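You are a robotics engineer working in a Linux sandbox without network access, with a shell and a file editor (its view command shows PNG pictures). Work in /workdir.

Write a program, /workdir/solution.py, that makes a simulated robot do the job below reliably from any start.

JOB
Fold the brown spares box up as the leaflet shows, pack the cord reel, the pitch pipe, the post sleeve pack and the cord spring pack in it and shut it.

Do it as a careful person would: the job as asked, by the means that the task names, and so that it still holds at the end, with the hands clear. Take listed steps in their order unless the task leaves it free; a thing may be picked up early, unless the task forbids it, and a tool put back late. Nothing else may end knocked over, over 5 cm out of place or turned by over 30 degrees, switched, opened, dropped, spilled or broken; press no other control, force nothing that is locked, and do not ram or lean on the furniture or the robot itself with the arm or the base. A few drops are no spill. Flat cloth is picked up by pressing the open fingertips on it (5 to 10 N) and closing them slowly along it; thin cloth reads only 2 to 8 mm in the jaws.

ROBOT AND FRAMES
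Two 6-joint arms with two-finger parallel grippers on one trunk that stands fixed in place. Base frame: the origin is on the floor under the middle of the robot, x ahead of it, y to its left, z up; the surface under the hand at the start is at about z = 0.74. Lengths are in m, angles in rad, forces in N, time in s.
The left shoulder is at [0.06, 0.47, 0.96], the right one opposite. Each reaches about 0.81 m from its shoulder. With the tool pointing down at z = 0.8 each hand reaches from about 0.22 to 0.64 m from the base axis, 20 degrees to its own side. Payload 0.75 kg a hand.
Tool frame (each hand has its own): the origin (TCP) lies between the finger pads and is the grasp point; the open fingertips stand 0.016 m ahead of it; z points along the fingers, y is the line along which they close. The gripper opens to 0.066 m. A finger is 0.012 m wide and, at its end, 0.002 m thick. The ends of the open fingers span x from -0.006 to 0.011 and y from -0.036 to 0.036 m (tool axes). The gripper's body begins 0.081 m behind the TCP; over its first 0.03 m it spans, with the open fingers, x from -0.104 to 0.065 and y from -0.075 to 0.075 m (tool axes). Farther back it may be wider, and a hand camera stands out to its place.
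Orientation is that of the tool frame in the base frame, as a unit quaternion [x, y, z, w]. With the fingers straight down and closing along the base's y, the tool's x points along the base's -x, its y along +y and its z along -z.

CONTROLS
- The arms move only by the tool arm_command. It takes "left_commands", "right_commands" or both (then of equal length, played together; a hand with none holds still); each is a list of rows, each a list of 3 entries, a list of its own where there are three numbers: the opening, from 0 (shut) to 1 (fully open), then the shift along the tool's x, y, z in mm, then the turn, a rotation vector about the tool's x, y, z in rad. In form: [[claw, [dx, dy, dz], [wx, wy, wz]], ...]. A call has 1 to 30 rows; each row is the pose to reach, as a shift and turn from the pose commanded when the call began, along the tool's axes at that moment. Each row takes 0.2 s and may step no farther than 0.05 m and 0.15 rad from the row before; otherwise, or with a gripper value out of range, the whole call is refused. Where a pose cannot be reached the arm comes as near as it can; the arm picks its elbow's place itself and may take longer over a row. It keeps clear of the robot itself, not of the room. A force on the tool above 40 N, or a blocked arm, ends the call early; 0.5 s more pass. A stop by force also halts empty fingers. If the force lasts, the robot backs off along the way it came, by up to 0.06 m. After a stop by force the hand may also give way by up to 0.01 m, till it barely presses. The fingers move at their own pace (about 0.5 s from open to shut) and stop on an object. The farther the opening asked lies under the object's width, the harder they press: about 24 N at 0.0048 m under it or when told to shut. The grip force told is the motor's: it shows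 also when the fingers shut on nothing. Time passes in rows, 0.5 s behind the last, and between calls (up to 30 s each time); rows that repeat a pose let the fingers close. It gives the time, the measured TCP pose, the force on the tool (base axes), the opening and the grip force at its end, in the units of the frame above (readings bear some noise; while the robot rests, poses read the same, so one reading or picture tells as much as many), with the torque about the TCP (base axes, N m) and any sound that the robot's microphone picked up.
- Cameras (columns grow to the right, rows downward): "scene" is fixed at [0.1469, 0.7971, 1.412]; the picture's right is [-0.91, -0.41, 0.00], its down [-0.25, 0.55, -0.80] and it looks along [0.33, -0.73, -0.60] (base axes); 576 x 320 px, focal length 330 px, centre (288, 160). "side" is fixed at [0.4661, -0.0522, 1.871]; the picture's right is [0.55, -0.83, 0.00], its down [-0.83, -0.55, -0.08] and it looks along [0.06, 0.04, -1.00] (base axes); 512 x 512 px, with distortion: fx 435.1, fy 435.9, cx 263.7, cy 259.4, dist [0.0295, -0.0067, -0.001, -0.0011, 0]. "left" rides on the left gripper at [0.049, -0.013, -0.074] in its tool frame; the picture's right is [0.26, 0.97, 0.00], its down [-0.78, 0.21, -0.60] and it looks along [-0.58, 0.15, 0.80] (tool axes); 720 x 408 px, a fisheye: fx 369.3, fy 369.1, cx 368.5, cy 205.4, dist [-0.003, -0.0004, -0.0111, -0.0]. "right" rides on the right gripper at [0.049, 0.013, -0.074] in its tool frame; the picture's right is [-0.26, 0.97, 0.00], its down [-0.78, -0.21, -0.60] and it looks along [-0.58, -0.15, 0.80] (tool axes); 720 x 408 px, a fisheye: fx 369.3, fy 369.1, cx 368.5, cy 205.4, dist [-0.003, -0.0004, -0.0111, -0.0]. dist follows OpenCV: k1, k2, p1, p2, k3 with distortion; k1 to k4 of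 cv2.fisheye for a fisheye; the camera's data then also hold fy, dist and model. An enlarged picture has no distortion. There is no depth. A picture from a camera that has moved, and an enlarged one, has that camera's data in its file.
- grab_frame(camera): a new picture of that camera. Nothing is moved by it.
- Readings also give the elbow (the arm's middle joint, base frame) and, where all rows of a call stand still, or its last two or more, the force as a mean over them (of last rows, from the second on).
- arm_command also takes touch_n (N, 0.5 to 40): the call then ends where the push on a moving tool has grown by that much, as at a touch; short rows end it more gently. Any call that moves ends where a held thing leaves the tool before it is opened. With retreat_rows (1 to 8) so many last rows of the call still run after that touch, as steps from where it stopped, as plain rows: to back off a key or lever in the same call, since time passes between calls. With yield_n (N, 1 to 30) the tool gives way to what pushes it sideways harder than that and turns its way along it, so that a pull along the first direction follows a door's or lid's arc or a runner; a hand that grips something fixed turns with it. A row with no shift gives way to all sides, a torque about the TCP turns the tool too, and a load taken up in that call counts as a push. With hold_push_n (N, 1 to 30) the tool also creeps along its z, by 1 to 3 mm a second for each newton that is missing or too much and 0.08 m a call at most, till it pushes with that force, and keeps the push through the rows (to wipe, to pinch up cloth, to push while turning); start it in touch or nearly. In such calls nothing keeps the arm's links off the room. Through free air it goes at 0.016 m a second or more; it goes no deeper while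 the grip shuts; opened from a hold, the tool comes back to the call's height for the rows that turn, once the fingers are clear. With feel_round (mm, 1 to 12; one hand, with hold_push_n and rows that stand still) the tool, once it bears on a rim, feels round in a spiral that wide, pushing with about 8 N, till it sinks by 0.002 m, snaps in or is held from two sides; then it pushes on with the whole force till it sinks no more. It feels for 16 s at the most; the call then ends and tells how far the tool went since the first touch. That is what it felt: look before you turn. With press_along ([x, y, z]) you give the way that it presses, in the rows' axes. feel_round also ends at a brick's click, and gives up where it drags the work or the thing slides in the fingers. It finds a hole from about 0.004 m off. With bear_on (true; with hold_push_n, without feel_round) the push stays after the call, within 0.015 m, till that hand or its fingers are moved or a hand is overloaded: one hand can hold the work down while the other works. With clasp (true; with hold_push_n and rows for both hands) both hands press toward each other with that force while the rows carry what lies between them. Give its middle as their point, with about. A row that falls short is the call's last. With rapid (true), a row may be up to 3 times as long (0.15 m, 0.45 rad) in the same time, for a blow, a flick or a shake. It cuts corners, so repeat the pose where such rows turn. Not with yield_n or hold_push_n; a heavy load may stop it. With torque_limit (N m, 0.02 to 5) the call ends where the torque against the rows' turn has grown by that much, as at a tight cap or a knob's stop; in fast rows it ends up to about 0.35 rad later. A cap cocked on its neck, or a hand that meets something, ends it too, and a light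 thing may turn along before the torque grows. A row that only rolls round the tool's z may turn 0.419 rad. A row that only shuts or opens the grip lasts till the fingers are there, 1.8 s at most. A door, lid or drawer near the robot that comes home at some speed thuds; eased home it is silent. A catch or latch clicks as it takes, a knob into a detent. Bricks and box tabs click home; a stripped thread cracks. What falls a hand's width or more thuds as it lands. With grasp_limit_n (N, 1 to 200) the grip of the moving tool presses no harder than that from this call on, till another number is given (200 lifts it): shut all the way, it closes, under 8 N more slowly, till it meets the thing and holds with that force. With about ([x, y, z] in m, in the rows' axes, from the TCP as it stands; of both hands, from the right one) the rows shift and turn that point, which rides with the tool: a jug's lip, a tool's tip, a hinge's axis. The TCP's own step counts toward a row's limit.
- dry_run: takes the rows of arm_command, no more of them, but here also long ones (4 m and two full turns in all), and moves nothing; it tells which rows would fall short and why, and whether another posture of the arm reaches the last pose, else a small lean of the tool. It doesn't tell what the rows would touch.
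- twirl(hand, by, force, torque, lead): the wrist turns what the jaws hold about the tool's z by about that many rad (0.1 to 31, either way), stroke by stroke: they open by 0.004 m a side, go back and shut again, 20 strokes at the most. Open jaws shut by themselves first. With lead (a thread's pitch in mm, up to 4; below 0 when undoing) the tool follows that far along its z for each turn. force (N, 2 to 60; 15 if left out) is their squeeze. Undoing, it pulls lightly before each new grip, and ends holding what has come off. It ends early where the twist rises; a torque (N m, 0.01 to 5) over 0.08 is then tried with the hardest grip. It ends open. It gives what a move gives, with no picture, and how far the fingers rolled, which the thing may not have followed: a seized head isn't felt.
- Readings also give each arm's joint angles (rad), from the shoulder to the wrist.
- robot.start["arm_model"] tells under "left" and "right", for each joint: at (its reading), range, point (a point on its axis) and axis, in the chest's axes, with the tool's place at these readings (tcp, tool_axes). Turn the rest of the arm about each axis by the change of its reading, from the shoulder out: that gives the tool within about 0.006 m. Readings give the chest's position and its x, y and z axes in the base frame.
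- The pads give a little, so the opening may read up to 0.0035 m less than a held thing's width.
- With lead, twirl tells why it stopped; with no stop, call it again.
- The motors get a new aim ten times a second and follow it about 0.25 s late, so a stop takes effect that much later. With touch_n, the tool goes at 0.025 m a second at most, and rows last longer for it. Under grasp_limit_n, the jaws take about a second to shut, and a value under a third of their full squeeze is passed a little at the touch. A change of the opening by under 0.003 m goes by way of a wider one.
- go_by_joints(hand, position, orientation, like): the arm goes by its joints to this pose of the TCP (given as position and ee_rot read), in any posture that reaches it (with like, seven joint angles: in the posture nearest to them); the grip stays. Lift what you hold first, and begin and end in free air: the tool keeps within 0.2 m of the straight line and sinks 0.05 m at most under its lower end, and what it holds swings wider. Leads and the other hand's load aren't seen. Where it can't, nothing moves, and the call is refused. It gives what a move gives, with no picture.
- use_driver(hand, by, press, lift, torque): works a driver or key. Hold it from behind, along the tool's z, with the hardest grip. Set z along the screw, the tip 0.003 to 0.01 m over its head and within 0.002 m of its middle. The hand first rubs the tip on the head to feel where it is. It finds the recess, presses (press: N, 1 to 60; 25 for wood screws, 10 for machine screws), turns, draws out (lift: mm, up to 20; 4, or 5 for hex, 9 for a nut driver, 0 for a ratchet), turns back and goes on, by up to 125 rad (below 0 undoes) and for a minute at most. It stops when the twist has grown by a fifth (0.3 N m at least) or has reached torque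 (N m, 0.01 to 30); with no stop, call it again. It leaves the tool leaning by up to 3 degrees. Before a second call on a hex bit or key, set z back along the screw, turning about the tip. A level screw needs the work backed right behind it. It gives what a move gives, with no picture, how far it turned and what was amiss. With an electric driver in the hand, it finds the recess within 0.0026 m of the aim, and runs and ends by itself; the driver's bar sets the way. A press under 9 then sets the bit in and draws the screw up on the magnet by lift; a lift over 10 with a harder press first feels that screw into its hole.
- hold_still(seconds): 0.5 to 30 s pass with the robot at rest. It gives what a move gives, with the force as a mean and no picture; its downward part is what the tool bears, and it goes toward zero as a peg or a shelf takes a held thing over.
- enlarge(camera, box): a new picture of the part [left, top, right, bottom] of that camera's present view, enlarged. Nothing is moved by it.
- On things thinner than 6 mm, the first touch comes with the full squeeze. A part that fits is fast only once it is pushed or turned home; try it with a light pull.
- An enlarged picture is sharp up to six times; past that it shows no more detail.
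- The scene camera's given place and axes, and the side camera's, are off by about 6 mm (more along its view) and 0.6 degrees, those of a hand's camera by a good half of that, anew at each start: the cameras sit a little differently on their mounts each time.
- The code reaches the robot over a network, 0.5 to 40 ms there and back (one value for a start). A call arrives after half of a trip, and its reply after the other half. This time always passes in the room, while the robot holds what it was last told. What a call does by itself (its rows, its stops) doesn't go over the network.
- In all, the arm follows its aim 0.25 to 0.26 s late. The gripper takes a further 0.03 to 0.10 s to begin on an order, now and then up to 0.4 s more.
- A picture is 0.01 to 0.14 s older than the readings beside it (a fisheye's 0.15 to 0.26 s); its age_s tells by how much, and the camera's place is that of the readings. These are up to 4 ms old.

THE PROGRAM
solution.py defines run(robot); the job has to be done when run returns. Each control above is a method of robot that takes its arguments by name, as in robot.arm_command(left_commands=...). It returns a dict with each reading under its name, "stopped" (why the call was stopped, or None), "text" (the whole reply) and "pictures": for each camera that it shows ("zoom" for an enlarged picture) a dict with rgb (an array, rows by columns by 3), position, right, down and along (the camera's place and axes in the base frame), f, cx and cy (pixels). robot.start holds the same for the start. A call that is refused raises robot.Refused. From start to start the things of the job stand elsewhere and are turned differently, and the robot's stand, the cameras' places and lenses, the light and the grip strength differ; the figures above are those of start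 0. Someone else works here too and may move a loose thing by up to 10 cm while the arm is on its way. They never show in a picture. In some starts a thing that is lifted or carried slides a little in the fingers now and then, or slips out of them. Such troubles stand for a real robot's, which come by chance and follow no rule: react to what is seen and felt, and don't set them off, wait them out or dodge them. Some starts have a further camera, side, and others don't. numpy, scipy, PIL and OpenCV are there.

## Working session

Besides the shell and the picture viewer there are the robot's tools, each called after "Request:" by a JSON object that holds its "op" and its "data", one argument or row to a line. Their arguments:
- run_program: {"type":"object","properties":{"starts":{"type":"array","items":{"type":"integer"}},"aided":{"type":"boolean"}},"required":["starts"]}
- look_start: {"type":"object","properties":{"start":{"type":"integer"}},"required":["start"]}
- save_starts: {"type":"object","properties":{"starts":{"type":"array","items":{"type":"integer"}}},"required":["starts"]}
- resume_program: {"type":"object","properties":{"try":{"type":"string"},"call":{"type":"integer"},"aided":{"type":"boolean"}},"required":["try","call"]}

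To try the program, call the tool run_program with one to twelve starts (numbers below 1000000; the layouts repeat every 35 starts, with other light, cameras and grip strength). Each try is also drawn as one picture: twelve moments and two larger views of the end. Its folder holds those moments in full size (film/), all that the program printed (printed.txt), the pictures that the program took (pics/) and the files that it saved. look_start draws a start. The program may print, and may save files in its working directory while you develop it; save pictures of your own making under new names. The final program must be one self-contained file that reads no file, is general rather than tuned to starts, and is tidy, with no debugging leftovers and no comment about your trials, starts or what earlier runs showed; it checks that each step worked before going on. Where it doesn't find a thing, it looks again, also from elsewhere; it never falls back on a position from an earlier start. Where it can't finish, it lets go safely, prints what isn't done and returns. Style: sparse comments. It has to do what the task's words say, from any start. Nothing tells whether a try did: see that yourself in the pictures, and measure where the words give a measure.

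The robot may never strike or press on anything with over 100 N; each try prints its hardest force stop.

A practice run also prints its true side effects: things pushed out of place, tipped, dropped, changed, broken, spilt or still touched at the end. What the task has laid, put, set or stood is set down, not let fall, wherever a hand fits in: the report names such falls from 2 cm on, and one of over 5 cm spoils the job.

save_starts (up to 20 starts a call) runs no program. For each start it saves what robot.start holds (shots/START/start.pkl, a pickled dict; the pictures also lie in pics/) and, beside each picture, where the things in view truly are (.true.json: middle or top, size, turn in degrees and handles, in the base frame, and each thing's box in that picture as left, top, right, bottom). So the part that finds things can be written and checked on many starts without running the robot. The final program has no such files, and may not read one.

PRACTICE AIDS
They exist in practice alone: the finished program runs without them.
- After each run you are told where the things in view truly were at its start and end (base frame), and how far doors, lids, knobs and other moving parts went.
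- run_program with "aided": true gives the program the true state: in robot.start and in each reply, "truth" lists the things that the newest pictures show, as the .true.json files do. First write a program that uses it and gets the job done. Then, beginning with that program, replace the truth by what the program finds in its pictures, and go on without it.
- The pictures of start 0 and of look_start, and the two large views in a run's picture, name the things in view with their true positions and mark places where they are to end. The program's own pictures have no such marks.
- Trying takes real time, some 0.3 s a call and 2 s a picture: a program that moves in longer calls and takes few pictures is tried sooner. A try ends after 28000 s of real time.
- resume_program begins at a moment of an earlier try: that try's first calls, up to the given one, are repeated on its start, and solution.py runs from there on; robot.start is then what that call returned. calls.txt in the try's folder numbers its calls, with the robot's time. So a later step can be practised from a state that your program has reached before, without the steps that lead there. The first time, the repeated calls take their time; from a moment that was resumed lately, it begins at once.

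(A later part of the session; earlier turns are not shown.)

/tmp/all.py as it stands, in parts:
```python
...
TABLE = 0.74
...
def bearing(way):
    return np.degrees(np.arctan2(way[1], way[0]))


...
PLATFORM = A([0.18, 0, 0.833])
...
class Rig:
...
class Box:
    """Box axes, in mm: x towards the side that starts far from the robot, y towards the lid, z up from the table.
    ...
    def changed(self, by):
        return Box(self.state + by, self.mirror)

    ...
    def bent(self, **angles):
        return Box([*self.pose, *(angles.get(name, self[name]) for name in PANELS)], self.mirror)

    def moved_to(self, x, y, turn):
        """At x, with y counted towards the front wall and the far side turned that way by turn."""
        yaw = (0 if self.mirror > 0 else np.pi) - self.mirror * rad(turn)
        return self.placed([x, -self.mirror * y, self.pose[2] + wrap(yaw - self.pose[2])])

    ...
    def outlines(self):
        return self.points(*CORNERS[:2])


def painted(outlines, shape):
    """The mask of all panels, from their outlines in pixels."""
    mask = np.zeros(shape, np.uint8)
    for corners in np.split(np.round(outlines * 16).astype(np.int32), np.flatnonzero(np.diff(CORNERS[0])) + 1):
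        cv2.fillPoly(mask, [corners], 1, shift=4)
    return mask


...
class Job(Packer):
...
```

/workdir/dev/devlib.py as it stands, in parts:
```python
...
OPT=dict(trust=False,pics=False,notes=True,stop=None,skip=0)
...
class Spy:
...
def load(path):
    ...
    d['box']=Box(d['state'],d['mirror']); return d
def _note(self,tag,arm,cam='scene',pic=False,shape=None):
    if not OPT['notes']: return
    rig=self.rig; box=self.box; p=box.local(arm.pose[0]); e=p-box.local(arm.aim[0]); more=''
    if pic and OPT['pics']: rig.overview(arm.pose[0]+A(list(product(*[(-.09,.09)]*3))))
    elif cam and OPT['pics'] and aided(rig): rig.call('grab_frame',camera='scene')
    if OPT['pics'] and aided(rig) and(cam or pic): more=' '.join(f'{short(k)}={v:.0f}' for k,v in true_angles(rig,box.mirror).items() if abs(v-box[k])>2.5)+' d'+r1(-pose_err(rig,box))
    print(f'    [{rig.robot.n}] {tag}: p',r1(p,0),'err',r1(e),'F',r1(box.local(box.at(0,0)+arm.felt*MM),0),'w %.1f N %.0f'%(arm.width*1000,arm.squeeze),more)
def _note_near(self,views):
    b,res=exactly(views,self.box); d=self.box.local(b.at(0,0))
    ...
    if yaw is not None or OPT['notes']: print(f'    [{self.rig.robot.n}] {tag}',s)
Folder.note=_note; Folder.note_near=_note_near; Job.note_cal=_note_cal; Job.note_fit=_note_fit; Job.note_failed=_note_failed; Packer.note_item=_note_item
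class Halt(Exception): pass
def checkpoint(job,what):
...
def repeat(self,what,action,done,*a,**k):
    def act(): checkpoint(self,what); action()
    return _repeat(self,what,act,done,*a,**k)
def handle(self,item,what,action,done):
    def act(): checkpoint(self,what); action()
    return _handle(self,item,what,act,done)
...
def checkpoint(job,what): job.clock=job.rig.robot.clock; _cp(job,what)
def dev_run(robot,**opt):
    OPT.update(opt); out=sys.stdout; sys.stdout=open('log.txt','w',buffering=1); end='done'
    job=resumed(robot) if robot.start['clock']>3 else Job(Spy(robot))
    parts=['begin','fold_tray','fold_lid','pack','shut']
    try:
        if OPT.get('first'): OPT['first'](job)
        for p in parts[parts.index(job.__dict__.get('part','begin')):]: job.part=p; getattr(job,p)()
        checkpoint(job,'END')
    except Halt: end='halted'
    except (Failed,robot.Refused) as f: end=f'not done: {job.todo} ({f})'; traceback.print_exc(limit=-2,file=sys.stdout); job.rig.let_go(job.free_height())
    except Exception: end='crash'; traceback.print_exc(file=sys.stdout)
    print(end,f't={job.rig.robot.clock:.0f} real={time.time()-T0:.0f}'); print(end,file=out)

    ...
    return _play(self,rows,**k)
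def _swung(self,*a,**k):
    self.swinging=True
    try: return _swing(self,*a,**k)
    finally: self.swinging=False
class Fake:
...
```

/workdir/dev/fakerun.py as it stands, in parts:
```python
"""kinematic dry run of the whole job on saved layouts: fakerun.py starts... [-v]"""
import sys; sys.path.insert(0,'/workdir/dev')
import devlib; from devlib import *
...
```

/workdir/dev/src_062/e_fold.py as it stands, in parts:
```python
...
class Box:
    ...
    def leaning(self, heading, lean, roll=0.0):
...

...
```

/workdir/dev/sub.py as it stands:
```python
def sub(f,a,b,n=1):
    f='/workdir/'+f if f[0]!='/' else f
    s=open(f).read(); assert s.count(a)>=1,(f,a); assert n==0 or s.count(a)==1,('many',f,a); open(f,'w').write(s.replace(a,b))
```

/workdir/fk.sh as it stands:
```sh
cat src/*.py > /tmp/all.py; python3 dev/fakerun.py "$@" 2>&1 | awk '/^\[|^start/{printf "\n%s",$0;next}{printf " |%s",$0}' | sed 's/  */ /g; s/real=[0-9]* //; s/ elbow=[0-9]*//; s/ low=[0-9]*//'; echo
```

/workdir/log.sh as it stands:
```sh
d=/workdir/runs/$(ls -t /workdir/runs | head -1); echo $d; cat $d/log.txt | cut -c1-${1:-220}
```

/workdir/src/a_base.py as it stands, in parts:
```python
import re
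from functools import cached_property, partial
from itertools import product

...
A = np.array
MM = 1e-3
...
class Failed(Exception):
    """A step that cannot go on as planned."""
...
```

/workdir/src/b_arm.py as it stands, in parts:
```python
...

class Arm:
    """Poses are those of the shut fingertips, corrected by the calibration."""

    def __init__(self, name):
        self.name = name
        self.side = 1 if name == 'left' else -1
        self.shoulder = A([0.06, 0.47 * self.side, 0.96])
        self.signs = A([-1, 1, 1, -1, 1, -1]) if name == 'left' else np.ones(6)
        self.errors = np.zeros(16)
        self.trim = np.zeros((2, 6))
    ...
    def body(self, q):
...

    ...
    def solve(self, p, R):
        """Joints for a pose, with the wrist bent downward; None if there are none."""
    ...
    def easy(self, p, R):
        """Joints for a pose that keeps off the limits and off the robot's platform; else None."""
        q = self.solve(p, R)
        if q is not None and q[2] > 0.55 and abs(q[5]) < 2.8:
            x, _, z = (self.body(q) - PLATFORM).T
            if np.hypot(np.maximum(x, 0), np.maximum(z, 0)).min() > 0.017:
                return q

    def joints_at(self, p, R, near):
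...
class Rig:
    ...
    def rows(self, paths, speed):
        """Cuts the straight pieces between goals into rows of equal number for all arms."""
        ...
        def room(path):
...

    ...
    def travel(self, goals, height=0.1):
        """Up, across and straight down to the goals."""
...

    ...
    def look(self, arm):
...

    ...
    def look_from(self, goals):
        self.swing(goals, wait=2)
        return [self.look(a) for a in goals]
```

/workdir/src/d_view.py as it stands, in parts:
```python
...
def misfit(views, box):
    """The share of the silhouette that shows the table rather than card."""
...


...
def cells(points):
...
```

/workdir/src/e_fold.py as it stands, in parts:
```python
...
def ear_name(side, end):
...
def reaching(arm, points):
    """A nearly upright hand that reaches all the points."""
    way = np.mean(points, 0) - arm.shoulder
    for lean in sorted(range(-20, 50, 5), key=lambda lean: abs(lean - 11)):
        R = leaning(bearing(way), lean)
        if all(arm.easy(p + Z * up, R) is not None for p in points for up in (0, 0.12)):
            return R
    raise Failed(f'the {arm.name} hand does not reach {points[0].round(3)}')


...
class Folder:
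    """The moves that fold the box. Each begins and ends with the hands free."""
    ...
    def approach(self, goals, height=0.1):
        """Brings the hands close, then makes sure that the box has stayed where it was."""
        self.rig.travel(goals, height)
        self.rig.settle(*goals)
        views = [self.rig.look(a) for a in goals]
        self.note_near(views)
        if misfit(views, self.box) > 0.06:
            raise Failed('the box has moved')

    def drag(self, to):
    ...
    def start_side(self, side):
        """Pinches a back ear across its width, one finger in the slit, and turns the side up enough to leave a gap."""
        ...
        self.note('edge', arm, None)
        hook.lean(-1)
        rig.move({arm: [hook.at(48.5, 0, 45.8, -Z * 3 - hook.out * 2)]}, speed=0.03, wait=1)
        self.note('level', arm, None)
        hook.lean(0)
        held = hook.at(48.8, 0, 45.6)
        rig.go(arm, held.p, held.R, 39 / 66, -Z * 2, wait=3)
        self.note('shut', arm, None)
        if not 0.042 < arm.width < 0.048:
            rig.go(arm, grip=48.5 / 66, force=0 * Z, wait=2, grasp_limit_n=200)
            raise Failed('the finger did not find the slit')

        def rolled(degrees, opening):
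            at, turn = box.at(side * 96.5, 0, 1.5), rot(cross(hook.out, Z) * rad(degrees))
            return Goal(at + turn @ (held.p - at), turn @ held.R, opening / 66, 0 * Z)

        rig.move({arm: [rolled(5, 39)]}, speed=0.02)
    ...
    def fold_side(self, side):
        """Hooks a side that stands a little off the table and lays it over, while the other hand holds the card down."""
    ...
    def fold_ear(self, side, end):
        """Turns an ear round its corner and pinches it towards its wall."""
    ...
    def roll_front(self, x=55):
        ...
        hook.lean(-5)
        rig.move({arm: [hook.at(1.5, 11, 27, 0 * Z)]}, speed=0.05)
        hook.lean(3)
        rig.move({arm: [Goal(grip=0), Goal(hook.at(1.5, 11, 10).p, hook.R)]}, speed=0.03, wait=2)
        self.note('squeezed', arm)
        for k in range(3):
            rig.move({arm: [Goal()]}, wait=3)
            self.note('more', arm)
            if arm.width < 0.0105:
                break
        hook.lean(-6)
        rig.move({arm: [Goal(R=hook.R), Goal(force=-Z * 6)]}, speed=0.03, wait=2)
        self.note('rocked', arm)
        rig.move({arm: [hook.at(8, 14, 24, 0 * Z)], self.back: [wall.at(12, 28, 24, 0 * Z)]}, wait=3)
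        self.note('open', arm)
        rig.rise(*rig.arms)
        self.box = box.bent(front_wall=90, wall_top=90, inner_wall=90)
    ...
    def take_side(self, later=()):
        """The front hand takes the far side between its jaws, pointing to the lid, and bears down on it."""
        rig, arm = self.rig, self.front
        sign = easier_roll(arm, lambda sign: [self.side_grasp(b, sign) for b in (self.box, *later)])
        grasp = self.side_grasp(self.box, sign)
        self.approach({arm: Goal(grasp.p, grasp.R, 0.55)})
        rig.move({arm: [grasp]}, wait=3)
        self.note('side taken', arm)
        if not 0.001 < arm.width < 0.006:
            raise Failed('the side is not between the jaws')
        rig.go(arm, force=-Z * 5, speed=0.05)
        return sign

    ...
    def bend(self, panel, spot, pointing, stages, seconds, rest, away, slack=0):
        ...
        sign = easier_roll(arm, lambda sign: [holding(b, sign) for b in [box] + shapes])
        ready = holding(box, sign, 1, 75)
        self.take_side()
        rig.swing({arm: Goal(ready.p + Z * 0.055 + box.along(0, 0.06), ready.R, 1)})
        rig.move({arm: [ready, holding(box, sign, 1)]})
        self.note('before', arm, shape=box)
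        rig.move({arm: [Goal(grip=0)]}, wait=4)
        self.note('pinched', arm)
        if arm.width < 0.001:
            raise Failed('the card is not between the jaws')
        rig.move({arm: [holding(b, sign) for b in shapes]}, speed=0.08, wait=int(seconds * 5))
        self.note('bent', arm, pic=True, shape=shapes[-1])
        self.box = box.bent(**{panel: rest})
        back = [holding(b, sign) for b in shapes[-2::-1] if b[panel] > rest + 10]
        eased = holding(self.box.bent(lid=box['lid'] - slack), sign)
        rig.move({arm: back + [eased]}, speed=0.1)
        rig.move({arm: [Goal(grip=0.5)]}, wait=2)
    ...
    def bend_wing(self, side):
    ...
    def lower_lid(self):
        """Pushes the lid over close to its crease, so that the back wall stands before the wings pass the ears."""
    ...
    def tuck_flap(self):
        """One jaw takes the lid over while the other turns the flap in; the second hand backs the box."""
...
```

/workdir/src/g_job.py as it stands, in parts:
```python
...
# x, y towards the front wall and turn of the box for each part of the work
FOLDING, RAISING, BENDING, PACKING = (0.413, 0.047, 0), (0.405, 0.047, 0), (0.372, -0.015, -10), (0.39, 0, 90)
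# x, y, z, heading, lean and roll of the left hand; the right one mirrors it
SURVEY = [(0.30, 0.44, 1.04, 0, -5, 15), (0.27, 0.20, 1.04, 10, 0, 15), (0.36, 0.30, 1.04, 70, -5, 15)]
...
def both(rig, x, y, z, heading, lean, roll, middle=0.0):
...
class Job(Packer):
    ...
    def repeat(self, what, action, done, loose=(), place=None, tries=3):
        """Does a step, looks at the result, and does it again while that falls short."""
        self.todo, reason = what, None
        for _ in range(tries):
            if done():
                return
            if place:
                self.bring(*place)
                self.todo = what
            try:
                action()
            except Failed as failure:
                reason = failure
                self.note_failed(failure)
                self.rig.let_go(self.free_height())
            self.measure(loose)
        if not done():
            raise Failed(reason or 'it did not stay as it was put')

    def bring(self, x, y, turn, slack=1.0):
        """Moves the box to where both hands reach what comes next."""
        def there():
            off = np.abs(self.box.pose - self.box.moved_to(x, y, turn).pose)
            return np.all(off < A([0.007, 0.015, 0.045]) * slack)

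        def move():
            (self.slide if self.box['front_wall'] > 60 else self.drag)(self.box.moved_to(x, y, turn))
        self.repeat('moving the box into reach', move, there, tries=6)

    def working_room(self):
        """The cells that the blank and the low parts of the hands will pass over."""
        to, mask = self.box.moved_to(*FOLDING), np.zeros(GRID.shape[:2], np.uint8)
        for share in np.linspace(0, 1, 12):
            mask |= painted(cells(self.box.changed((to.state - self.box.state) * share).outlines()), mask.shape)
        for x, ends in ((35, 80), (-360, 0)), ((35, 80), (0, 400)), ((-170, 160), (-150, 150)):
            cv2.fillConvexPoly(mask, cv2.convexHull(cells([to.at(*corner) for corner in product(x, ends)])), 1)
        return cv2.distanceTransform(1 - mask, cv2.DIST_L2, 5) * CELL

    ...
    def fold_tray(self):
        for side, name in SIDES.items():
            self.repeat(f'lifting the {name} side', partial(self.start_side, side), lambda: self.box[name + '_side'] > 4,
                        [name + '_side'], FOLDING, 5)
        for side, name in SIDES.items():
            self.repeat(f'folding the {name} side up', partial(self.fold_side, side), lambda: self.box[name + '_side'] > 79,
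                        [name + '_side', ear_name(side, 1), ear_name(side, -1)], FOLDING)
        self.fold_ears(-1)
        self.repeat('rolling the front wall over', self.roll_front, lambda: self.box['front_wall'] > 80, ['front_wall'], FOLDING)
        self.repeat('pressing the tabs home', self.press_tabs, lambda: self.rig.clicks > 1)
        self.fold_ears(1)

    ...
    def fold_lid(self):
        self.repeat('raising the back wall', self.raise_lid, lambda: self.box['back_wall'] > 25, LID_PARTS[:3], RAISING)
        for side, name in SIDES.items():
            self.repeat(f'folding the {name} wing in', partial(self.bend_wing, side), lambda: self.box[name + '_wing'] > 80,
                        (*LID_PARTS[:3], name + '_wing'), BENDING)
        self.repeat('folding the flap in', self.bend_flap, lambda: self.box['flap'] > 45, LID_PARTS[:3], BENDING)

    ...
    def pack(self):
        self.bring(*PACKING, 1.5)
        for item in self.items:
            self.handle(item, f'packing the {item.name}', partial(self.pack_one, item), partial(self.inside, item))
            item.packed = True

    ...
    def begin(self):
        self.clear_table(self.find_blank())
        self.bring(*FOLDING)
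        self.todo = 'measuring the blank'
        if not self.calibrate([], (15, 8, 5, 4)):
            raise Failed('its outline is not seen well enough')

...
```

```bash
cd /workdir && python3 - <<'E'
import sys; sys.path.insert(0,'/workdir/dev')
from sub import sub
sub('src/e_fold.py','''    for lean in sorted(range(-20, 50, 5), key=lambda lean: abs(lean - 11)):
        R = leaning(bearing(way), lean)
''','''    for roll, lean in product((0, 45, -45, 90, -90, 135, -135), sorted(range(-20, 50, 5), key=lambda lean: abs(lean - 11))):
        R = leaning(bearing(way), lean, roll)
''')
E
./fk.sh -p 18 30 | cut -c1-200; ./fk.sh 10 | cut -c1-200
```

```text
start 18 | handsS=90 plat=89 -foot=-447 q4=48 box=99
[10] t=34 setting the post sleeve pack aside | DRAW post sleeve pack | hands=144 plat=17 -foot=-377 q4=62 box=123 handsS=168
[15] t=41 moving the box into reach | handsS=42 plat=23 -foot=-453 q4=49 box=97 hands=85
[27] t=75 packing the cord reel | cord reel [0.51 0.47] -> [0.42 0.04] lean 0 tilt 0 turn -20 | hands=54 plat=93 -foot=-500 q4=82 box=70 handsS=68
[44] t=105 packing the pitch pipe | pitch pipe [0.3 0.4] -> [0.36 0.04] lean 0 tilt 0 turn -20 | handsS=74 plat=20 -foot=-375 q4=40 box=88 hands=80
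[58] t=128 packing the post sleeve pack | post sleeve pack [0.27 -0.35] -> [0.42 -0.04] lean 0 tilt 0 turn 18 | handsS=60 plat=18 -foot=-452 q4=40 box=81 hands=92
[72] t=150 packing the cord spring pack | cord spring pack [0.39 -0.42] -> [0.36 -0.04] lean 0 tilt 0 turn 90 | handsS=66 plat=102 -foot=-448 q4=58 box=108 hands=77
[86] t=172 END
start 30 | handsS=90 plat=89 -foot=-447 q4=50 box=99
[10] t=33 setting the pitch pipe aside | pitch pipe [0.48 0.29] -> [0.55 0.29] lean 0 tilt 0 turn 3 | hands=144 plat=148 -foot=-611 q4=85 box=64 handsS=171
[24] t=49 setting the cord spring pack aside | cord spring pack [0.53 -0.36] -> [0.55 -0.36] lean 0 tilt 0 turn -0 | hands=999 plat=148 -foot=-608 q4=93 box=119 handsS=999
[38] t=64 setting the post sleeve pack aside | DRAW post sleeve pack | handsS=999 plat=231 -foot=-678 q4=48 box=999 hands=999
[42] t=72 setting the post sleeve pack aside | post sleeve pack [0.64 -0.24] -> [0.59 -0.44] lean 20 tilt 0 turn -19 | hands=999 plat=204 -foot=-661 q4=64 box=131 handsS=999
[56] t=91 moving the box into reach | handsS=51 plat=58 -foot=-538 q4=44 box=97 hands=103
[68] t=125 packing the cord reel | cord reel [0.35 0.58] -> [0.42 0.04] lean 0 tilt 0 turn -40 | hands=54 plat=78 -foot=-443 q4=52 box=70 handsS=68
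[85] t=155 packing the pitch pipe | pitch pipe [0.55 0.29] -> [0.36 0.04] lean 0 tilt 0 turn 0 | handsS=74 plat=72 -foot=-572 q4=88 box=88 hands=80
[99] t=179 packing the post sleeve pack | post sleeve pack [0.59 -0.44] -> [0.42 -0.04] lean 0 tilt 0 turn -31 | handsS=93 plat=118 -foot=-601 q4=87 box=70 hands=95
[116] t=212 packing the cord spring pack | cord spring pack [0.55 -0.36] -> [0.36 -0.04] lean 0 tilt 0 turn -63 | handsS=81 plat=102 -foot=-608 q4=88 box=76 hands=82
[132] t=242 END

start 10 | handsS=90 plat=89 -foot=-447 q4=47 box=99
[10] t=34 setting the cord spring pack aside | cord spring pack [0.44 -0.39] -> [0.39 -0.4] lean 0 tilt 0 turn 1 | hands=144 plat=133 -foot=-464 q4=58 box=119 handsS=165
[24] t=51 moving the box into reach | handsS=59 plat=39 -foot=-447 q4=26 box=97 hands=105
[36] t=85 lifting the far side | handsS=57 plat=150 -foot=-595 q4=23 box=85 hands=99
[49] t=107 lifting the near side | handsS=44 plat=19 -foot=-400 q4=48 box=91 hands=45
[62] t=130 folding the far side up | handsS=47 plat=128 -foot=-589 q4=52 box=43 hands=39
[71] t=153 folding the near side up | handsS=49 plat=20 -foot=-498 q4=66 box=52 hands=45
[80] t=176 folding the far front ear in | handsS=50 plat=158 -foot=-545 q4=58 box=60 hands=49
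[90] t=200 folding the near front ear in | handsS=45 plat=62 -foot=-457 q4=41 box=57 hands=76
[102] t=235 rolling the front wall over | handsS=30 plat=212 -foot=-545 q4=74 box=49 hands=30
[122] t=269 pressing the tabs home | handsS=62 plat=168 -foot=-420 q4=105 box=48 hands=107
[129] t=279 folding the far back ear in | handsS=41 plat=158 -foot=-552 q4=61 box=59 hands=41
[142] t=318 folding the near back ear in | handsS=54 plat=61 -foot=-449 q4=42 box=56 hands=41
[155] t=356 moving the box into reach | handsS=68 plat=247 -foot=-537 q4=86 box=51 hands=139
[164] t=369 raising the back wall | handsS=68 plat=216 -foot=-535 q4=53 box=51 hands=69
[186] t=422 moving the box into reach | handsS=170 plat=217 -foot=-529 q4=86 box=51 hands=199
[195] t=435 folding the far wing in | handsS=105 plat=151 -foot=-517 q4=80 box=51 hands=47
[213] t=473 folding the near wing in | handsS=110 plat=59 -foot=-511 q4=75 box=51 hands=79
[232] t=514 folding the flap in | handsS=102 plat=55 -foot=-511 q4=75 box=51 hands=94
[249] t=544 moving the box into reach | handsS=94 plat=66 -foot=-511 q4=33 box=51 hands=999
[258] t=561 packing the cord reel | cord reel [0.54 0.49] -> [0.42 0.04] lean 0 tilt 0 turn -40 | handsS=70 plat=93 -foot=-511 q4=83 box=45 hands=91
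[273] t=587 packing the pitch pipe | pitch pipe [0.27 0.45] -> [0.36 0.04] lean 0 tilt 0 turn -20 | handsS=74 plat=17 -foot=-375 q4=33 box=85 hands=80
[287] t=611 packing the post sleeve pack | post sleeve pack [0.28 -0.28] -> [0.42 -0.04] lean 0 tilt 0 turn 19 | handsS=60 plat=25 -foot=-452 q4=49 box=52 hands=92
[301] t=632 packing the cord spring pack | cord spring pack [0.39 -0.4] -> [0.36 -0.04] lean 0 tilt 0 turn 31 | handsS=66 plat=102 -foot=-412 q4=58 box=103 hands=77
[315] t=653 moving the box into reach | handsS=94 plat=66 -foot=-511 q4=33 box=51 hands=146
[324] t=671 shutting the lid | handsS=44 plat=67 -foot=-476 q4=53 box=48 hands=85
[351] t=720 END
```

Request:
{"op": "run_program", "data": {
  "starts": [5],
  "aided": true
}}

```text
start 5: the program ran to its end; ended at 163 s after 127 calls; force stops 0; side effects: none; picture: runs/068_start5/film.png
truly, at the start (base frame, m): brown spares box middle [0.419, 0.119, 0.741], turned -172.0 degrees; cord reel middle [0.348, 0.378, 0.751], turned 176.0 degrees; brown spares box inside top [0.419, 0.117, 0.743], turned -172.0 degrees; pitch pipe middle [0.539, 0.362, 0.749], turned -23.0 degrees; post sleeve pack middle [0.317, -0.304, 0.75], turned -81.0 degrees; cord spring pack middle [0.388, -0.306, 0.749], turned -107.0 degrees; brown spares box right lid wing middle [0.34, -0.117, 0.741], turned to 0.0 degrees (shut 90.0, open 0.0); brown spares box right back ear middle [0.314, -0.009, 0.741], turned to 0.0 degrees (shut 90.0, open 0.0); brown spares box lid middle [0.45, -0.098, 0.741], turned to 0.0 degrees (shut 90.0, open 0.0); brown spares box back wall middle [0.435, 0.008, 0.741], turned to -0.0 degrees (shut 90.0, open 0.0); brown spares box front wall middle [0.403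, 0.23, 0.741], turned to -0.0 degrees (shut 90.0, open 0.0); brown spares box wall top middle [0.398, 0.259, 0.741], turned to -0.0 degrees (shut 90.0, open 0.0); brown spares box right front ear middle [0.282, 0.213, 0.741], turned to -0.0 degrees (shut 90.0, open 0.0); brown spares box inner wall middle [0.394, 0.287, 0.741], turned to -0.0 degrees (shut 90.0, open 0.0); brown spares box lid flap middle [0.465, -0.199, 0.741], turned to 0.0 degrees (shut 90.0, open 0.0); brown spares box right side middle [0.298, 0.102, 0.741], turned to 0.0 degrees (shut 90.0, open 0.0)
truly, at the end (base frame, m): brown spares box middle [0.419, 0.054, 0.741], turned -178.0 degrees; cord reel middle [0.348, 0.378, 0.751], turned 176.0 degrees; brown spares box inside top [0.42, 0.053, 0.743], turned -178.0 degrees; pitch pipe middle [0.539, 0.362, 0.749], turned -23.0 degrees; post sleeve pack middle [0.293, -0.341, 0.75], turned -84.0 degrees; cord spring pack middle [0.39, -0.36, 0.749], turned -114.0 degrees; brown spares box left back ear middle [0.546, -0.053, 0.742], turned to 0.2 degrees (shut 90.0, open 0.0); brown spares box left lid wing middle [0.54, -0.164, 0.742], turned to 0.1 degrees (shut 90.0, open 0.0); brown spares box left side middle [0.542, 0.059, 0.742], turned to 0.1 degrees (shut 90.0, open 0.0); brown spares box back wall middle [0.424, -0.058, 0.741], turned to 0.0 degrees (shut 90.0, open 0.0); brown spares box front wall middle [0.415, 0.167, 0.742], turned to 0.0 degrees (shut 90.0, open 0.0); brown spares box left front ear middle [0.537, 0.171, 0.742], turned to 0.0 degrees (shut 90.0, open 0.0); brown spares box wall top middle [0.414, 0.195, 0.742], turned to 0.0 degrees (shut 90.0, open 0.0); brown spares box lid middle [0.428, -0.165, 0.741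], turned to -0.0 degrees (shut 90.0, open 0.0); brown spares box inner wall middle [0.413, 0.224, 0.742], turned to -0.0 degrees (shut 90.0, open 0.0); brown spares box right front ear middle [0.293, 0.162, 0.742], turned to 0.1 degrees (shut 90.0, open 0.0)
truly, parts that move: brown spares box right lid wing turns from 90 (shut) to 0 (open) degrees: 0 at the start, 0 to 0.2 on the way, 0.2 at the end; brown spares box right back ear turns from 90 (shut) to 0 (open) degrees: 0 at the start, 0 to 0.1 on the way, 0.1 at the end; brown spares box lid turns from 90 (shut) to 0 (open) degrees: 0 at the start, 0 to 0 on the way, -0 at the end; brown spares box back wall turns from 90 (shut) to 0 (open) degrees: -0 at the start, -0 to -0 on the way, 0 at the end; brown spares box front wall turns from 90 (shut) to 0 (open) degrees: -0 at the start, -0 to -0 on the way, 0 at the end; brown spares box wall top turns from 90 (shut) to 0 (open) degrees: -0 at the start, -0 to -0 on the way, 0 at the end; brown spares box right front ear turns from 90 (shut) to 0 (open) degrees: -0 at the start, -0 to 0.1 on the way, 0.1 at the end; brown spares box inner wall turns from 90 (shut) to 0 (open) degrees: -0 at the start, -0 to -0 on the way, -0 at the end
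not done: lifting the far side (the right hand does not reach [ 0.546 -0.05   0.84 ])
```

```bash
cd /workdir && ./log.sh 200
```

```text
/workdir/runs/068_start5
  [31] cal n=3315 med=0.18 [0.416 0.12 3.291] err [-3.5 1.3 0.3]
      left [12.0 -4.0 7.0 -22.0 11.0 37.0 1.0 1.0 -0.0 7.0 3.0 3.0 -7.0 1.0 -6.0 1.0]
      right [-5.0 -6.0 10.0 36.0 -8.0 -24.0 0.0 -1.0 0.0 -11.0 -1.0 -1.0 -1.0 10.0 1.0 -1.0]
      scene [-6.0 -5.0 -7.0 -11.0 6.0 8.0]
[31] t=36 real=67 setting the post sleeve pack aside
    [36] post sleeve pack seen [0.315 -0.303] err [-2.0 0.5 1.0] tilt 0
    [43] width 40.5 
    [45] width 40.5 
    [46] width 40.5 
[49] t=67 real=94 setting the cord spring pack aside
    [53] cord spring pack seen [0.386 -0.305] err [-2.0 1.0 -0.0] tilt 0
    [60] width 35.1 
    [63] width 35.1 
    [64] width 35.1 
[67] t=86 real=115 moving the box into reach
    [74] near: misfit 0.001 shift [0.4 -0.7 0.2] 123
    [75] pressed: p [-0.0 -21.0 4.0] err [-0.4 -0.8 -0.3] F [-2.0 -2.0 16.0] w 0.0 N 18 
    [75] pressed: p [-1.0 240.0 4.0] err [-0.8 -0.2 -0.3] F [-2.0 2.0 14.0] w 0.0 N 18 
    [76] dragged: p [-7.0 51.0 3.0] err [3.1 -1.8 -0.6] F [-4.0 -11.0 13.0] w 0.0 N 18 
    [76] dragged: p [-52.0 310.0 4.0] err [-3.4 0.4 -0.4] F [8.0 -6.0 3.0] w 0.0 N 19 
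  [81] t=102 fit [416.9 56.4 182.5] err [-2.1 2.4 0.0]  n=568/573 mis=0.001
  [100] cal n=1939 med=0.18 [0.418 0.056 3.182] err [-1.5 2.4 0.0]
      left [13.0 -3.0 6.0 -20.0 11.0 39.0 0.0 1.0 -2.0 6.0 2.0 2.0 -7.0 1.0 -4.0 1.0]
      right [-3.0 -3.0 3.0 36.0 -7.0 -19.0 0.0 1.0 2.0 1.0 -1.0 -1.0 -1.0 10.0 0.0 -0.0]
      scene [-3.0 -5.0 -6.0 -11.0 6.0 6.0]
[100] t=124 real=181 lifting the far side
  [101] FAILED: the right hand does not reach [ 0.547 -0.047  0.759]
  [109] t=142 fit [417.4 57.2 182.4] err [-1.6 3.2 -0.1] FS=0 n=567/571 mis=0.001
[109] t=142 real=197 lifting the far side
  [110] FAILED: the right hand does not reach [ 0.547 -0.047  0.759]
  [119] t=154 fit [417.6 57.5 182.4] err [-1.4 3.5 -0.1] FS=1 n=563/572 mis=0.001
[119] t=154 real=210 lifting the far side
  [120] FAILED: the right hand does not reach [ 0.548 -0.046  0.759]
Traceback (most recent call last):
  File "/tmp/all.py", line 304, in move
    rows = self.rows(paths, speed)
  File "/tmp/all.py", line 252, in rows
    raise Failed(f'the {a.name} hand does not reach {at.round(3)}')
devlib.Failed: the right hand does not reach [ 0.546 -0.05   0.84 ]
not done: lifting the far side (the right hand does not reach [ 0.546 -0.05   0.84 ]) t=163 real=218
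```

```bash
cd /workdir && cat > dev/windows.py <<'E'
"""windows.py step... : feasible x range for each (y, turn)"""
import sys,io,contextlib; sys.path.insert(0,'/workdir/dev')
import devlib; from devlib import *
OPT['notes']=False
Rig.settle=Rig.make_up=lambda *a,**k:None
Folder.approach=lambda s,g,height=0.1:s.rig.travel(g,height)
d=pickle.load(open('/workdir/shots/5/start.pkl','rb'))
def play(self,rows,**k):
    w=self.w
    for a in rows:
        for r in rows[a][::-2]:
            q=r[4]; P=a.body(q); x,_,z=(P-PLATFORM).T
            w['plat']=min(w.get('plat',9),np.hypot(np.maximum(x,0),np.maximum(z,0)).min()); w['elbow']=min(w.get('elbow',9),q[2]); w['q4']=min(w.get('q4',9),q[4])
            w['foot']=max(w.get('foot',0),(P[:,0]-(P[:,2]-TABLE)*0.45).max())
        p,R,a.grip,a.force,a.aim_q=rows[a][-1]; a.aim=p,R; a.motors=a.aim_q; a.width=0.044 if abs(a.grip*66-39)<.1 else max(0.003,a.grip*0.066)
Rig.play=play
job=Job(Spy(Fake(d))); rig=job.rig
T=dict(far_side=90,near_side=90); E=dict(T,far_front_ear=88,near_front_ear=88); W=dict(E,front_wall=90,wall_top=90,inner_wall=90); B=dict(W,far_back_ear=88,near_back_ear=88); L=dict(B,back_wall=43,lid=30); F=dict(L,far_wing=90,near_wing=90,flap=62,back_wall=33,lid=27)
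S={'sf':({},lambda:job.start_side(1)),'sn':({},lambda:job.start_side(-1)),'ff':({},lambda:job.fold_side(1)),'fn':({},lambda:job.fold_side(-1)),
 'eff':(dict(T,far_front_ear=-30),lambda:job.fold_ear(1,-1)),'enf':(dict(T,near_front_ear=-30),lambda:job.fold_ear(-1,-1)),'roll':(E,job.roll_front),'tabs':(W,job.press_tabs),
 'efb':(dict(W,far_back_ear=-30),lambda:job.fold_ear(1,1)),'enb':(dict(W,near_back_ear=-30),lambda:job.fold_ear(-1,1)),'raise':(B,job.raise_lid),
 'wf':(L,lambda:job.bend_wing(1)),'wn':(L,lambda:job.bend_wing(-1)),'flap':(L,job.bend_flap),'shut':(F,lambda:(job.lower_lid(),job.tuck_flap()))}
def test(name,x,y,t):
    job.box=Box([0,0,np.pi]).bent(**S[name][0]).moved_to(x,y,t); rig.w={}
    for a,g in both(rig,0.4,0.2,1.0,0,0,0).items(): a.aim_q=a.motors=a.solve(g.p,g.R); a.aim=g.p,g.R; a.force=np.zeros(3); a.grip=1
    try: S[name][1]()
    except Failed as f: return 'x'
    w=rig.w
    return 'p' if w['plat']<0.014 else 'e' if w['elbow']<0.45 else 'f' if w['foot']>0.605 else '#'
if __name__=='__main__':
  for name in sys.argv[1:]:
    late=name in('wf','wn','flap','shut'); xs=np.arange(0.34,0.421,0.005) if late else np.arange(0.375,0.456,0.005)
    ys=(-0.045,-0.015,0.015,0.045) if late else (0.02,0.047,0.075); ts=(-20,-15,-10,-5,0) if late else (-8,-4,0,4,8)
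    print(f'{name:6}x from {xs[0]:.3f} by 5mm; turns',ts)
    for y in ys: print(f'{y:6.3f}',' | '.join(''.join(test(name,x,y,t) for x in xs) for t in ts))
E
(python3 dev/windows.py sf sn ff fn eff enf roll tabs > /tmp/w1.txt & python3 dev/windows.py efb enb raise wf wn flap shut > /tmp/w2.txt; wait); cat /tmp/w1.txt /tmp/w2.txt
```

```text
sf    x from 0.375 by 5mm; turns (-8, -4, 0, 4, 8)
 0.020 xxxxxxxxxxxxxxxxx | xxxxxxxxx####ffff | ##########fffxxxx | ########fxxxxxxxx | ####xxxxxxxxxxxxx
 0.047 xxxxxxxxxxxxxxxxx | xxxxxxxxxxxxxfxxx | xxx#######xxxxxxx | ######xxxxxxxxxxx | #xxxxxxxxxxxxxxxx
 0.075 xxxxxxxxxxxxxxxxx | xxxxxxxxxxxxxxxxx | xxxxxx#xxxxxxxxxx | ##xxxxxxxxxxxxxxx | xxxxxxxxxxxxxxxxx
sn    x from 0.375 by 5mm; turns (-8, -4, 0, 4, 8)
 0.020 ppppppppppp###### | ppppppppp######## | ppppppp########## | pppppp########### | pppp#############
 0.047 ppppppppppp###### | ppppppppp######## | ppppppp########## | pppppp########### | pppp#############
 0.075 ppppppppppp###### | ppppppppp######## | ppppppp########## | pppppp########### | pppp#############
ff    x from 0.375 by 5mm; turns (-8, -4, 0, 4, 8)
 0.020 #xxxxxxxxxxxxxxxx | #####xxxxxxxxxxxx | ########xxxxxxxxx | ############xxxxx | ###############xx
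 0.047 #####xxxxxxxxxxxx | ########xxxxxxxxx | ###########xxxxxx | #############fxxx | ###############ff
 0.075 ########xxxxxxxxx | ##########fxxxxxx | ###########fffxxx | #############ffff | ###############ff
fn    x from 0.375 by 5mm; turns (-8, -4, 0, 4, 8)
 0.020 pppppppp######### | ppppppp########## | ppppppp########## | ppppppp########## | pppppp###########
 0.047 pppppppp######### | ppppppp########## | ppppppp########## | ppppppp########## | pppppp###########
 0.075 pppppppp######### | ppppppp########## | ppppppp########## | ppppppp########## | pppppp###########
eff   x from 0.375 by 5mm; turns (-8, -4, 0, 4, 8)
 0.020 #############fffx | ###############ff | ################# | ################# | #################
 0.047 #############ffff | ###############ff | ################# | ################# | #################
 0.075 #############ffff | ###############ff | ################# | ################# | #################
enf   x from 0.375 by 5mm; turns (-8, -4, 0, 4, 8)
 0.020 ################# | ################# | p################ | ppp############## | pppppp###########
 0.047 ################# | ################# | p################ | ppp############## | pppppp###########
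 0.075 ################# | ################# | p################ | ppp############## | pppppp###########
roll  x from 0.375 by 5mm; turns (-8, -4, 0, 4, 8)
 0.020 ############xxxxx | ##############xxx | ###############xx | ##############xxx | ###########xxxxxx
 0.047 ############fffff | ################f | #############xxxx | ##########xxxxxxx | #######xxxxxxxxxx
 0.075 ############ffffx | ############xxxxx | #########xxxxxxxx | #####xxxxxxxxxxxx | ##xxxxxxxxxxxxxxx
tabs  x from 0.375 by 5mm; turns (-8, -4, 0, 4, 8)
 0.020 ################# | ################# | ################# | ################# | #################
 0.047 ################# | ################# | ################# | ################# | #################
 0.075 ################# | ################# | ################# | ################# | #################
efb   x from 0.375 by 5mm; turns (-8, -4, 0, 4, 8)
 0.020 ################# | ################# | ################f | ##############fff | ###########ffxxxx
 0.047 ################# | ################# | ################x | #############xxxx | #########xxxxxxxx
 0.075 ################# | ###############xx | ############xxxxx | ########xxxxxxxxx | #####xxxxxxxxxxxx
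enb   x from 0.375 by 5mm; turns (-8, -4, 0, 4, 8)
 0.020 pppppp########### | pppp############# | p################ | ################# | #################
 0.047 pppppp########### | pppp############# | p################ | ################# | #################
 0.075 pppppp########### | pppp############# | p################ | ################# | #################
raise x from 0.375 by 5mm; turns (-8, -4, 0, 4, 8)
 0.020 ##############xxx | ################# | ################# | ###############ff | #########ffffffff
 0.047 ################# | ################# | ################# | ###############ff | #########ffffffff
 0.075 ################# | ################# | ################# | ###############ff | #########ffffffff
wf    x from 0.340 by 5mm; turns (-20, -15, -10, -5, 0)
-0.045 #xxxxxxxxxxxxxxxx | #####xxxxxxxxxxxx | #########xxxxxxxx | ######xxxxxxxxxxx | xxxxxxxxxxxxxxxxx
-0.015 #######xxxxxxxxxx | ###########xxxxxx | #########xxxxxxxx | #####xxxxxxxxxxxx | xxxxxxxxxxxxxxxxx
 0.015 #########xxxxxxxx | ######xxxxxxxxxxx | ###xxxxxxxxxxxxxx | xxxxxxxxxxxxxxxxx | xxxxxxxxxxxxxxxxx
 0.045 ##xxxxxxxxxxxxxxx | xxxxxxxxxxxxxxxxx | xxxxxxxxxxxxxxxxx | xxxxxxxxxxxxxxxxx | xxxxxxxxxxxxxxxxx
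wn    x from 0.340 by 5mm; turns (-20, -15, -10, -5, 0)
-0.045 #xxxxxxxxxxxxxxxx | #####xxxxxxxxxxxx | #########xxxxxxxx | #############xxxx | #################
-0.015 #######xxxxxxxxxx | ###########xxxxxx | ##############xxx | ################# | #################
 0.015 ############xxxxx | ###############xx | ################# | ################# | #################
 0.045 ################x | ################# | ################# | ################# | #################
flap  x from 0.340 by 5mm; turns (-20, -15, -10, -5, 0)
-0.045 #xxxxxxxxxxxxxxxx | #####xxxxxxxxxxxx | #########xxxxxxxx | #############xxxx | #################
-0.015 #######xxxxxxxxxx | ###########xxxxxx | ##############xxx | ################# | #################
 0.015 xxxxxxxxxxxxxxxxx | ###############xx | ################# | ################# | #################
 0.045 xxxxxxxxxxxxxxxxx | xxxxxxxxxxxxxxxxx | ################# | ################# | #################
shut  x from 0.340 by 5mm; turns (-20, -15, -10, -5, 0)
-0.045 pppppppp##xxxxxxx | pp#########xxxxxx | ############xxxxx | #############xxxx | ##############xxx
-0.015 pppppppp######### | pp############### | ################# | ################# | #################
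 0.015 xxpppppp######### | pp############### | ################# | ################# | #################
 0.045 xxxppppp######### | pp############### | ################# | ################# | #################
```

```bash
cd /workdir && python3 - <<'E'
import sys; sys.path.insert(0,'/workdir/dev')
from sub import sub
sub('src/a_base.py','import re\n','import re\nfrom copy import deepcopy\n')
sub('src/b_arm.py','''        if q is not None and q[2] > 0.55 and abs(q[5]) < 2.8:
            x, _, z = (self.body(q) - PLATFORM).T
            if np.hypot(np.maximum(x, 0), np.maximum(z, 0)).min() > 0.017:
                return q
''','''        return q if q is not None and q[2] > 0.55 and abs(q[5]) < 2.8 and off_platform(self.body(q)) > 0.017 else None
''')
sub('src/b_arm.py','''class Arm:
''','''def off_platform(points):
    return np.hypot(*np.maximum(points - PLATFORM, 0).T[::2]).min()


class Arm:
''')
sub('src/b_arm.py','''        return [self.look(a) for a in goals]
''','''        return [self.look(a) for a in goals]

    def sees(self, box, arms):
        return misfit([self.look(a) for a in arms], box) < 0.06

    def holds(self, arm, least, most):
        return least < arm.width / MM < most


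class Rehearsal(Rig):
    """Goes through moves without the robot; fails where an arm lacks reach or room."""

    def __init__(self, rig):
        self.left, self.right = self.arms = deepcopy(rig.arms)
        self.clicks = rig.clicks

    def play(self, rows, **options):
        for a in rows:
            for *_, q in rows[a][::-2]:
                body = a.body(q)
                if off_platform(body) < 0.014 or np.max(body @ [1, 0, -0.45]) > 0.6 - 0.45 * TABLE:
                    raise Failed(f'the {a.name} hand has no room')
            p, R, a.grip, a.force, a.aim_q = rows[a][-1]
            a.aim = p, R

    def granted(self, *arguments, **options):
        return True

    settle = make_up = sees = holds = granted
''')
sub('src/e_fold.py','''        views = [self.rig.look(a) for a in goals]
        self.note_near(views)
        if misfit(views, self.box) > 0.06:
            raise Failed('the box has moved')
''','''        if not self.rig.sees(self.box, goals):
            raise Failed('the box has moved')

    def reaches(self, step):
        rig, box = self.rig, self.box
        self.rig = Rehearsal(rig)
        try:
            step()
            return True
        except Failed:
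            return False
        finally:
            self.rig, self.box = rig, box
''')
sub('src/e_fold.py','if not 0.042 < arm.width < 0.048:','if not rig.holds(arm, 42, 48):')
sub('src/e_fold.py','if not 0.001 < arm.width < 0.006:','if not rig.holds(arm, 1, 6):')
sub('src/e_fold.py','if arm.width < 0.001:','if not rig.holds(arm, 1, 12):')
sub('src/e_fold.py','if arm.width < 0.0105:','if rig.holds(arm, 0, 10.5):')
sub('src/g_job.py','''FOLDING, RAISING, BENDING, PACKING = (0.413, 0.047, 0), (0.405, 0.047, 0), (0.372, -0.015, -10), (0.39, 0, 90)
''','''FOLDING, BENDING, PACKING = (0.411, 0.028, 1.5), (0.368, -0.018, -11), (0.39, 0, 90)
LIFTING = {1: (0.4, 0.02, 1), -1: (0.419, 0.04, 2.5)}
STANDING = {1: (0.411, 0.05, 3), -1: (0.421, 0.035, 1.5)}
''')
sub('src/g_job.py','''                self.bring(*place)
''','''                self.bring(place, partial(self.reaches, action))
''')
sub('src/g_job.py','''    def bring(self, x, y, turn, slack=1.0):
        """Moves the box to where both hands reach what comes next."""
        def there():
            off = np.abs(self.box.pose - self.box.moved_to(x, y, turn).pose)
            return np.all(off < A([0.007, 0.015, 0.045]) * slack)

        def move():
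            (self.slide if self.box['front_wall'] > 60 else self.drag)(self.box.moved_to(x, y, turn))
        self.repeat('moving the box into reach', move, there, tries=6)
''','''    def bring(self, place, there=None):
        """Moves the box to where both hands reach what comes next."""
        def near():
            return np.all(np.abs(self.box.pose - self.box.moved_to(*place).pose) < [0.015, 0.02, 0.08])

        def move():
            (self.slide if self.box['front_wall'] > 60 else self.drag)(self.box.moved_to(*place))
        self.repeat('moving the box into reach', move, there or near, tries=6)
''')
sub('src/g_job.py','''        for share in np.linspace(0, 1, 12):
            mask |= painted(cells(self.box.changed((to.state - self.box.state) * share).outlines()), mask.shape)
''','''        way = [self.box.changed((to.state - self.box.state) * share) for share in np.linspace(0, 1, 12)]
        for box in way + [to.moved_to(*place) for place in (*LIFTING.values(), *STANDING.values())]:
            mask |= painted(cells(box.outlines()), mask.shape)
''')
sub('src/g_job.py',"[name + '_side'], FOLDING, 5)","[name + '_side'], LIFTING[side], 5)")
sub('src/g_job.py',"ear_name(side, -1)], FOLDING)","ear_name(side, -1)], STANDING[side])")
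sub('src/g_job.py',"LID_PARTS[:3], RAISING)","LID_PARTS[:3], FOLDING)")
sub('src/g_job.py',"self.bring(*PACKING, 1.5)","self.bring(PACKING)")
sub('src/g_job.py',"self.bring(*FOLDING)","self.bring(FOLDING)")
sub('dev/devlib.py',"    if not OPT['notes']: return\n","    if not OPT['notes'] or isinstance(self.rig,Rehearsal): return\n")
sub('dev/devlib.py',"Folder.note=_note; Folder.note_near=_note_near;","""def _sees(self,box,arms):
    views=[self.look(a) for a in arms]; _note_near(self.job,views); return misfit(views,box)<0.06
Rig.sees=_sees
Folder.note=_note;""")
sub('dev/devlib.py',"    parts=['begin'","    job.rig.job=job; parts=['begin'")
sub('dev/devlib.py',"""    def act(): checkpoint(self,what); action()
    return _repeat""","""    def act():
        if not isinstance(self.rig,Rehearsal): checkpoint(self,what)
        action()
    return _repeat""")
sub('dev/devlib.py',"def _swung(self,*a,**k):\n","def _swung(self,*a,**k):\n")
E
./fk.sh 5 | cut -c1-200
```

```text
start 5 | handsS=90 plat=89 -foot=-447 q4=48 box=99
[10] t=34 setting the post sleeve pack aside | post sleeve pack [0.32 -0.3] -> [0.3 -0.38] lean 0 tilt 0 turn -11 | hands=144 plat=45 -foot=-377 q4=42 box=100 handsS=156
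[24] t=51 setting the cord spring pack aside | cord spring pack [0.39 -0.31] -> [0.4 -0.38] lean 0 tilt 0 turn -12 | handsS=999 plat=116 -foot=-428 q4=60 box=93 hands=999
[37] t=66 moving the box into reach | handsS=54 plat=89 -foot=-477 q4=48 box=97 hands=111
[49] t=98 lifting the far side | handsS=53 plat=150 -foot=-598 q4=27 box=85 hands=99
[62] t=120 lifting the near side | handsS=44 plat=19 -foot=-395 q4=45 box=91 hands=45
[75] t=143 folding the far side up | handsS=44 plat=127 -foot=-584 q4=53 box=43 hands=39
[84] t=166 folding the near side up | handsS=56 plat=19 -foot=-493 q4=63 box=52 hands=45
[93] t=189 folding the far front ear in | handsS=50 plat=158 -foot=-538 q4=59 box=60 hands=49
[103] t=213 folding the near front ear in | handsS=45 plat=55 -foot=-458 q4=38 box=57 hands=76
[115] t=247 rolling the front wall over | handsS=29 plat=216 -foot=-545 q4=70 box=49 hands=30
[135] t=282 pressing the tabs home | handsS=62 plat=164 -foot=-417 q4=108 box=48 hands=106
[142] t=292 folding the far back ear in | handsS=42 plat=154 -foot=-555 q4=64 box=59 hands=41
[155] t=330 folding the near back ear in | handsS=66 plat=64 -foot=-445 q4=45 box=56 hands=41
[168] t=369 raising the back wall | handsS=68 plat=219 -foot=-551 q4=55 box=51 hands=69
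[190] t=423 moving the box into reach | handsS=166 plat=214 -foot=-532 q4=88 box=51 hands=999
[199] t=435 folding the far wing in | handsS=105 plat=148 -foot=-509 q4=80 box=51 hands=47
[217] t=473 folding the near wing in | handsS=110 plat=55 -foot=-508 q4=77 box=51 hands=79
[236] t=514 folding the flap in | handsS=102 plat=52 -foot=-508 q4=77 box=51 hands=94
[253] t=544 moving the box into reach | handsS=94 plat=66 -foot=-508 q4=33 box=51 hands=999
[262] t=561 packing the cord reel | cord reel [0.35 0.38] -> [0.42 0.04] lean 0 tilt 0 turn -20 | handsS=70 plat=62 -foot=-443 q4=50 box=45 hands=91
[276] t=585 packing the pitch pipe | pitch pipe [0.54 0.36] -> [0.36 0.04] lean 0 tilt 0 turn -20 | handsS=74 plat=72 -foot=-566 q4=87 box=88 hands=80
[290] t=609 packing the post sleeve pack | post sleeve pack [0.3 -0.38] -> [0.42 -0.04] lean 0 tilt 0 turn 2 | handsS=60 plat=45 -foot=-452 q4=42 box=52 hands=92
[304] t=631 packing the cord spring pack | cord spring pack [0.4 -0.38] -> [0.36 -0.04] lean 0 tilt 0 turn 29 | handsS=66 plat=102 -foot=-428 q4=60 box=103 hands=77
[318] t=651 moving the box into reach | handsS=92 plat=66 -foot=-508 q4=33 box=51 hands=141
[327] t=669 shutting the lid | handsS=42 plat=57 -foot=-475 q4=52 box=48 hands=85
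[354] t=718 END
```

Request:
{"op": "run_program", "data": {
  "starts": [5],
  "aided": true
}}

```text
start 5: the program ran to its end; ended at 501 s after 328 calls; force stops 0; side effects: none; picture: runs/069_start5/film.png
truly, at the start (base frame, m): brown spares box middle [0.419, 0.119, 0.741], turned -172.0 degrees; cord reel middle [0.348, 0.378, 0.751], turned 176.0 degrees; brown spares box inside top [0.419, 0.117, 0.743], turned -172.0 degrees; pitch pipe middle [0.539, 0.362, 0.749], turned -23.0 degrees; post sleeve pack middle [0.317, -0.304, 0.75], turned -81.0 degrees; cord spring pack middle [0.388, -0.306, 0.749], turned -107.0 degrees; brown spares box right lid wing middle [0.34, -0.117, 0.741], turned to 0.0 degrees (shut 90.0, open 0.0); brown spares box right back ear middle [0.314, -0.009, 0.741], turned to 0.0 degrees (shut 90.0, open 0.0); brown spares box lid middle [0.45, -0.098, 0.741], turned to 0.0 degrees (shut 90.0, open 0.0); brown spares box back wall middle [0.435, 0.008, 0.741], turned to -0.0 degrees (shut 90.0, open 0.0); brown spares box front wall middle [0.403, 0.23, 0.741], turned to -0.0 degrees (shut 90.0, open 0.0); brown spares box wall top middle [0.398, 0.259, 0.741], turned to -0.0 degrees (shut 90.0, open 0.0); brown spares box right front ear middle [0.282, 0.213, 0.741], turned to -0.0 degrees (shut 90.0, open 0.0); brown spares box inner wall middle [0.394, 0.287, 0.741], turned to -0.0 degrees (shut 90.0, open 0.0); brown spares box lid flap middle [0.465, -0.199, 0.741], turned to 0.0 degrees (shut 90.0, open 0.0); brown spares box right side middle [0.298, 0.102, 0.741], turned to 0.0 degrees (shut 90.0, open 0.0)
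truly, at the end (base frame, m): brown spares box middle [0.43, 0.037, 0.741], turned -178.0 degrees; cord reel middle [0.348, 0.378, 0.751], turned 176.0 degrees; brown spares box inside top [0.43, 0.035, 0.743], turned -178.0 degrees; pitch pipe middle [0.539, 0.362, 0.749], turned -23.0 degrees; post sleeve pack middle [0.302, -0.377, 0.75], turned -92.0 degrees; cord spring pack middle [0.398, -0.384, 0.749], turned -119.0 degrees; brown spares box wall top middle [0.427, 0.121, 0.793], turned to 88.7 degrees (shut 90.0, open 0.0); brown spares box front wall middle [0.427, 0.124, 0.767], turned to 89.4 degrees (shut 90.0, open 0.0); brown spares box inner wall middle [0.427, 0.117, 0.768], turned to 90.5 degrees (shut 90.0, open 0.0); brown spares box left front ear middle [0.494, 0.123, 0.766], turned to 89.6 degrees (shut 90.0, open 0.0); brown spares box right front ear middle [0.36, 0.118, 0.767], turned to 89.6 degrees (shut 90.0, open 0.0); brown spares box right back ear middle [0.366, -0.049, 0.767], turned to 89.0 degrees (shut 90.0, open 0.0); brown spares box left back ear middle [0.501, -0.043, 0.766], turned to 90.6 degrees (shut 90.0, open 0.0); brown spares box lid middle [0.439, -0.182, 0.742], turned to -0.0 degrees (shut 90.0, open 0.0); brown spares box back wall middle [0.435, -0.075, 0.742], turned to 0.0 degrees (shut 90.0, open 0.0); brown spares box right lid wing middle [0.327, -0.19, 0.742], turned to 0.2 degrees (shut 90.0, open 0.0)
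truly, parts that move: brown spares box right lid wing turns from 90 (shut) to 0 (open) degrees: 0 at the start, 0 to 0.2 on the way, 0.2 at the end; brown spares box right back ear turns from 90 (shut) to 0 (open) degrees: 0 at the start, -72.8 to 152.5 on the way, 89 at the end; brown spares box lid turns from 90 (shut) to 0 (open) degrees: 0 at the start, -0.3 to 0 on the way, -0 at the end; brown spares box back wall turns from 90 (shut) to 0 (open) degrees: -0 at the start, -0.3 to 0.9 on the way, 0 at the end; brown spares box front wall turns from 90 (shut) to 0 (open) degrees: -0 at the start, -0 to 90.5 on the way, 89.4 at the end; brown spares box wall top turns from 90 (shut) to 0 (open) degrees: -0 at the start, -0 to 97.3 on the way, 88.7 at the end; brown spares box right front ear turns from 90 (shut) to 0 (open) degrees: -0 at the start, -72.9 to 153 on the way, 89.6 at the end; brown spares box inner wall turns from 90 (shut) to 0 (open) degrees: -0 at the start, -0 to 108.6 on the way, 90.5 at the end
halted
```

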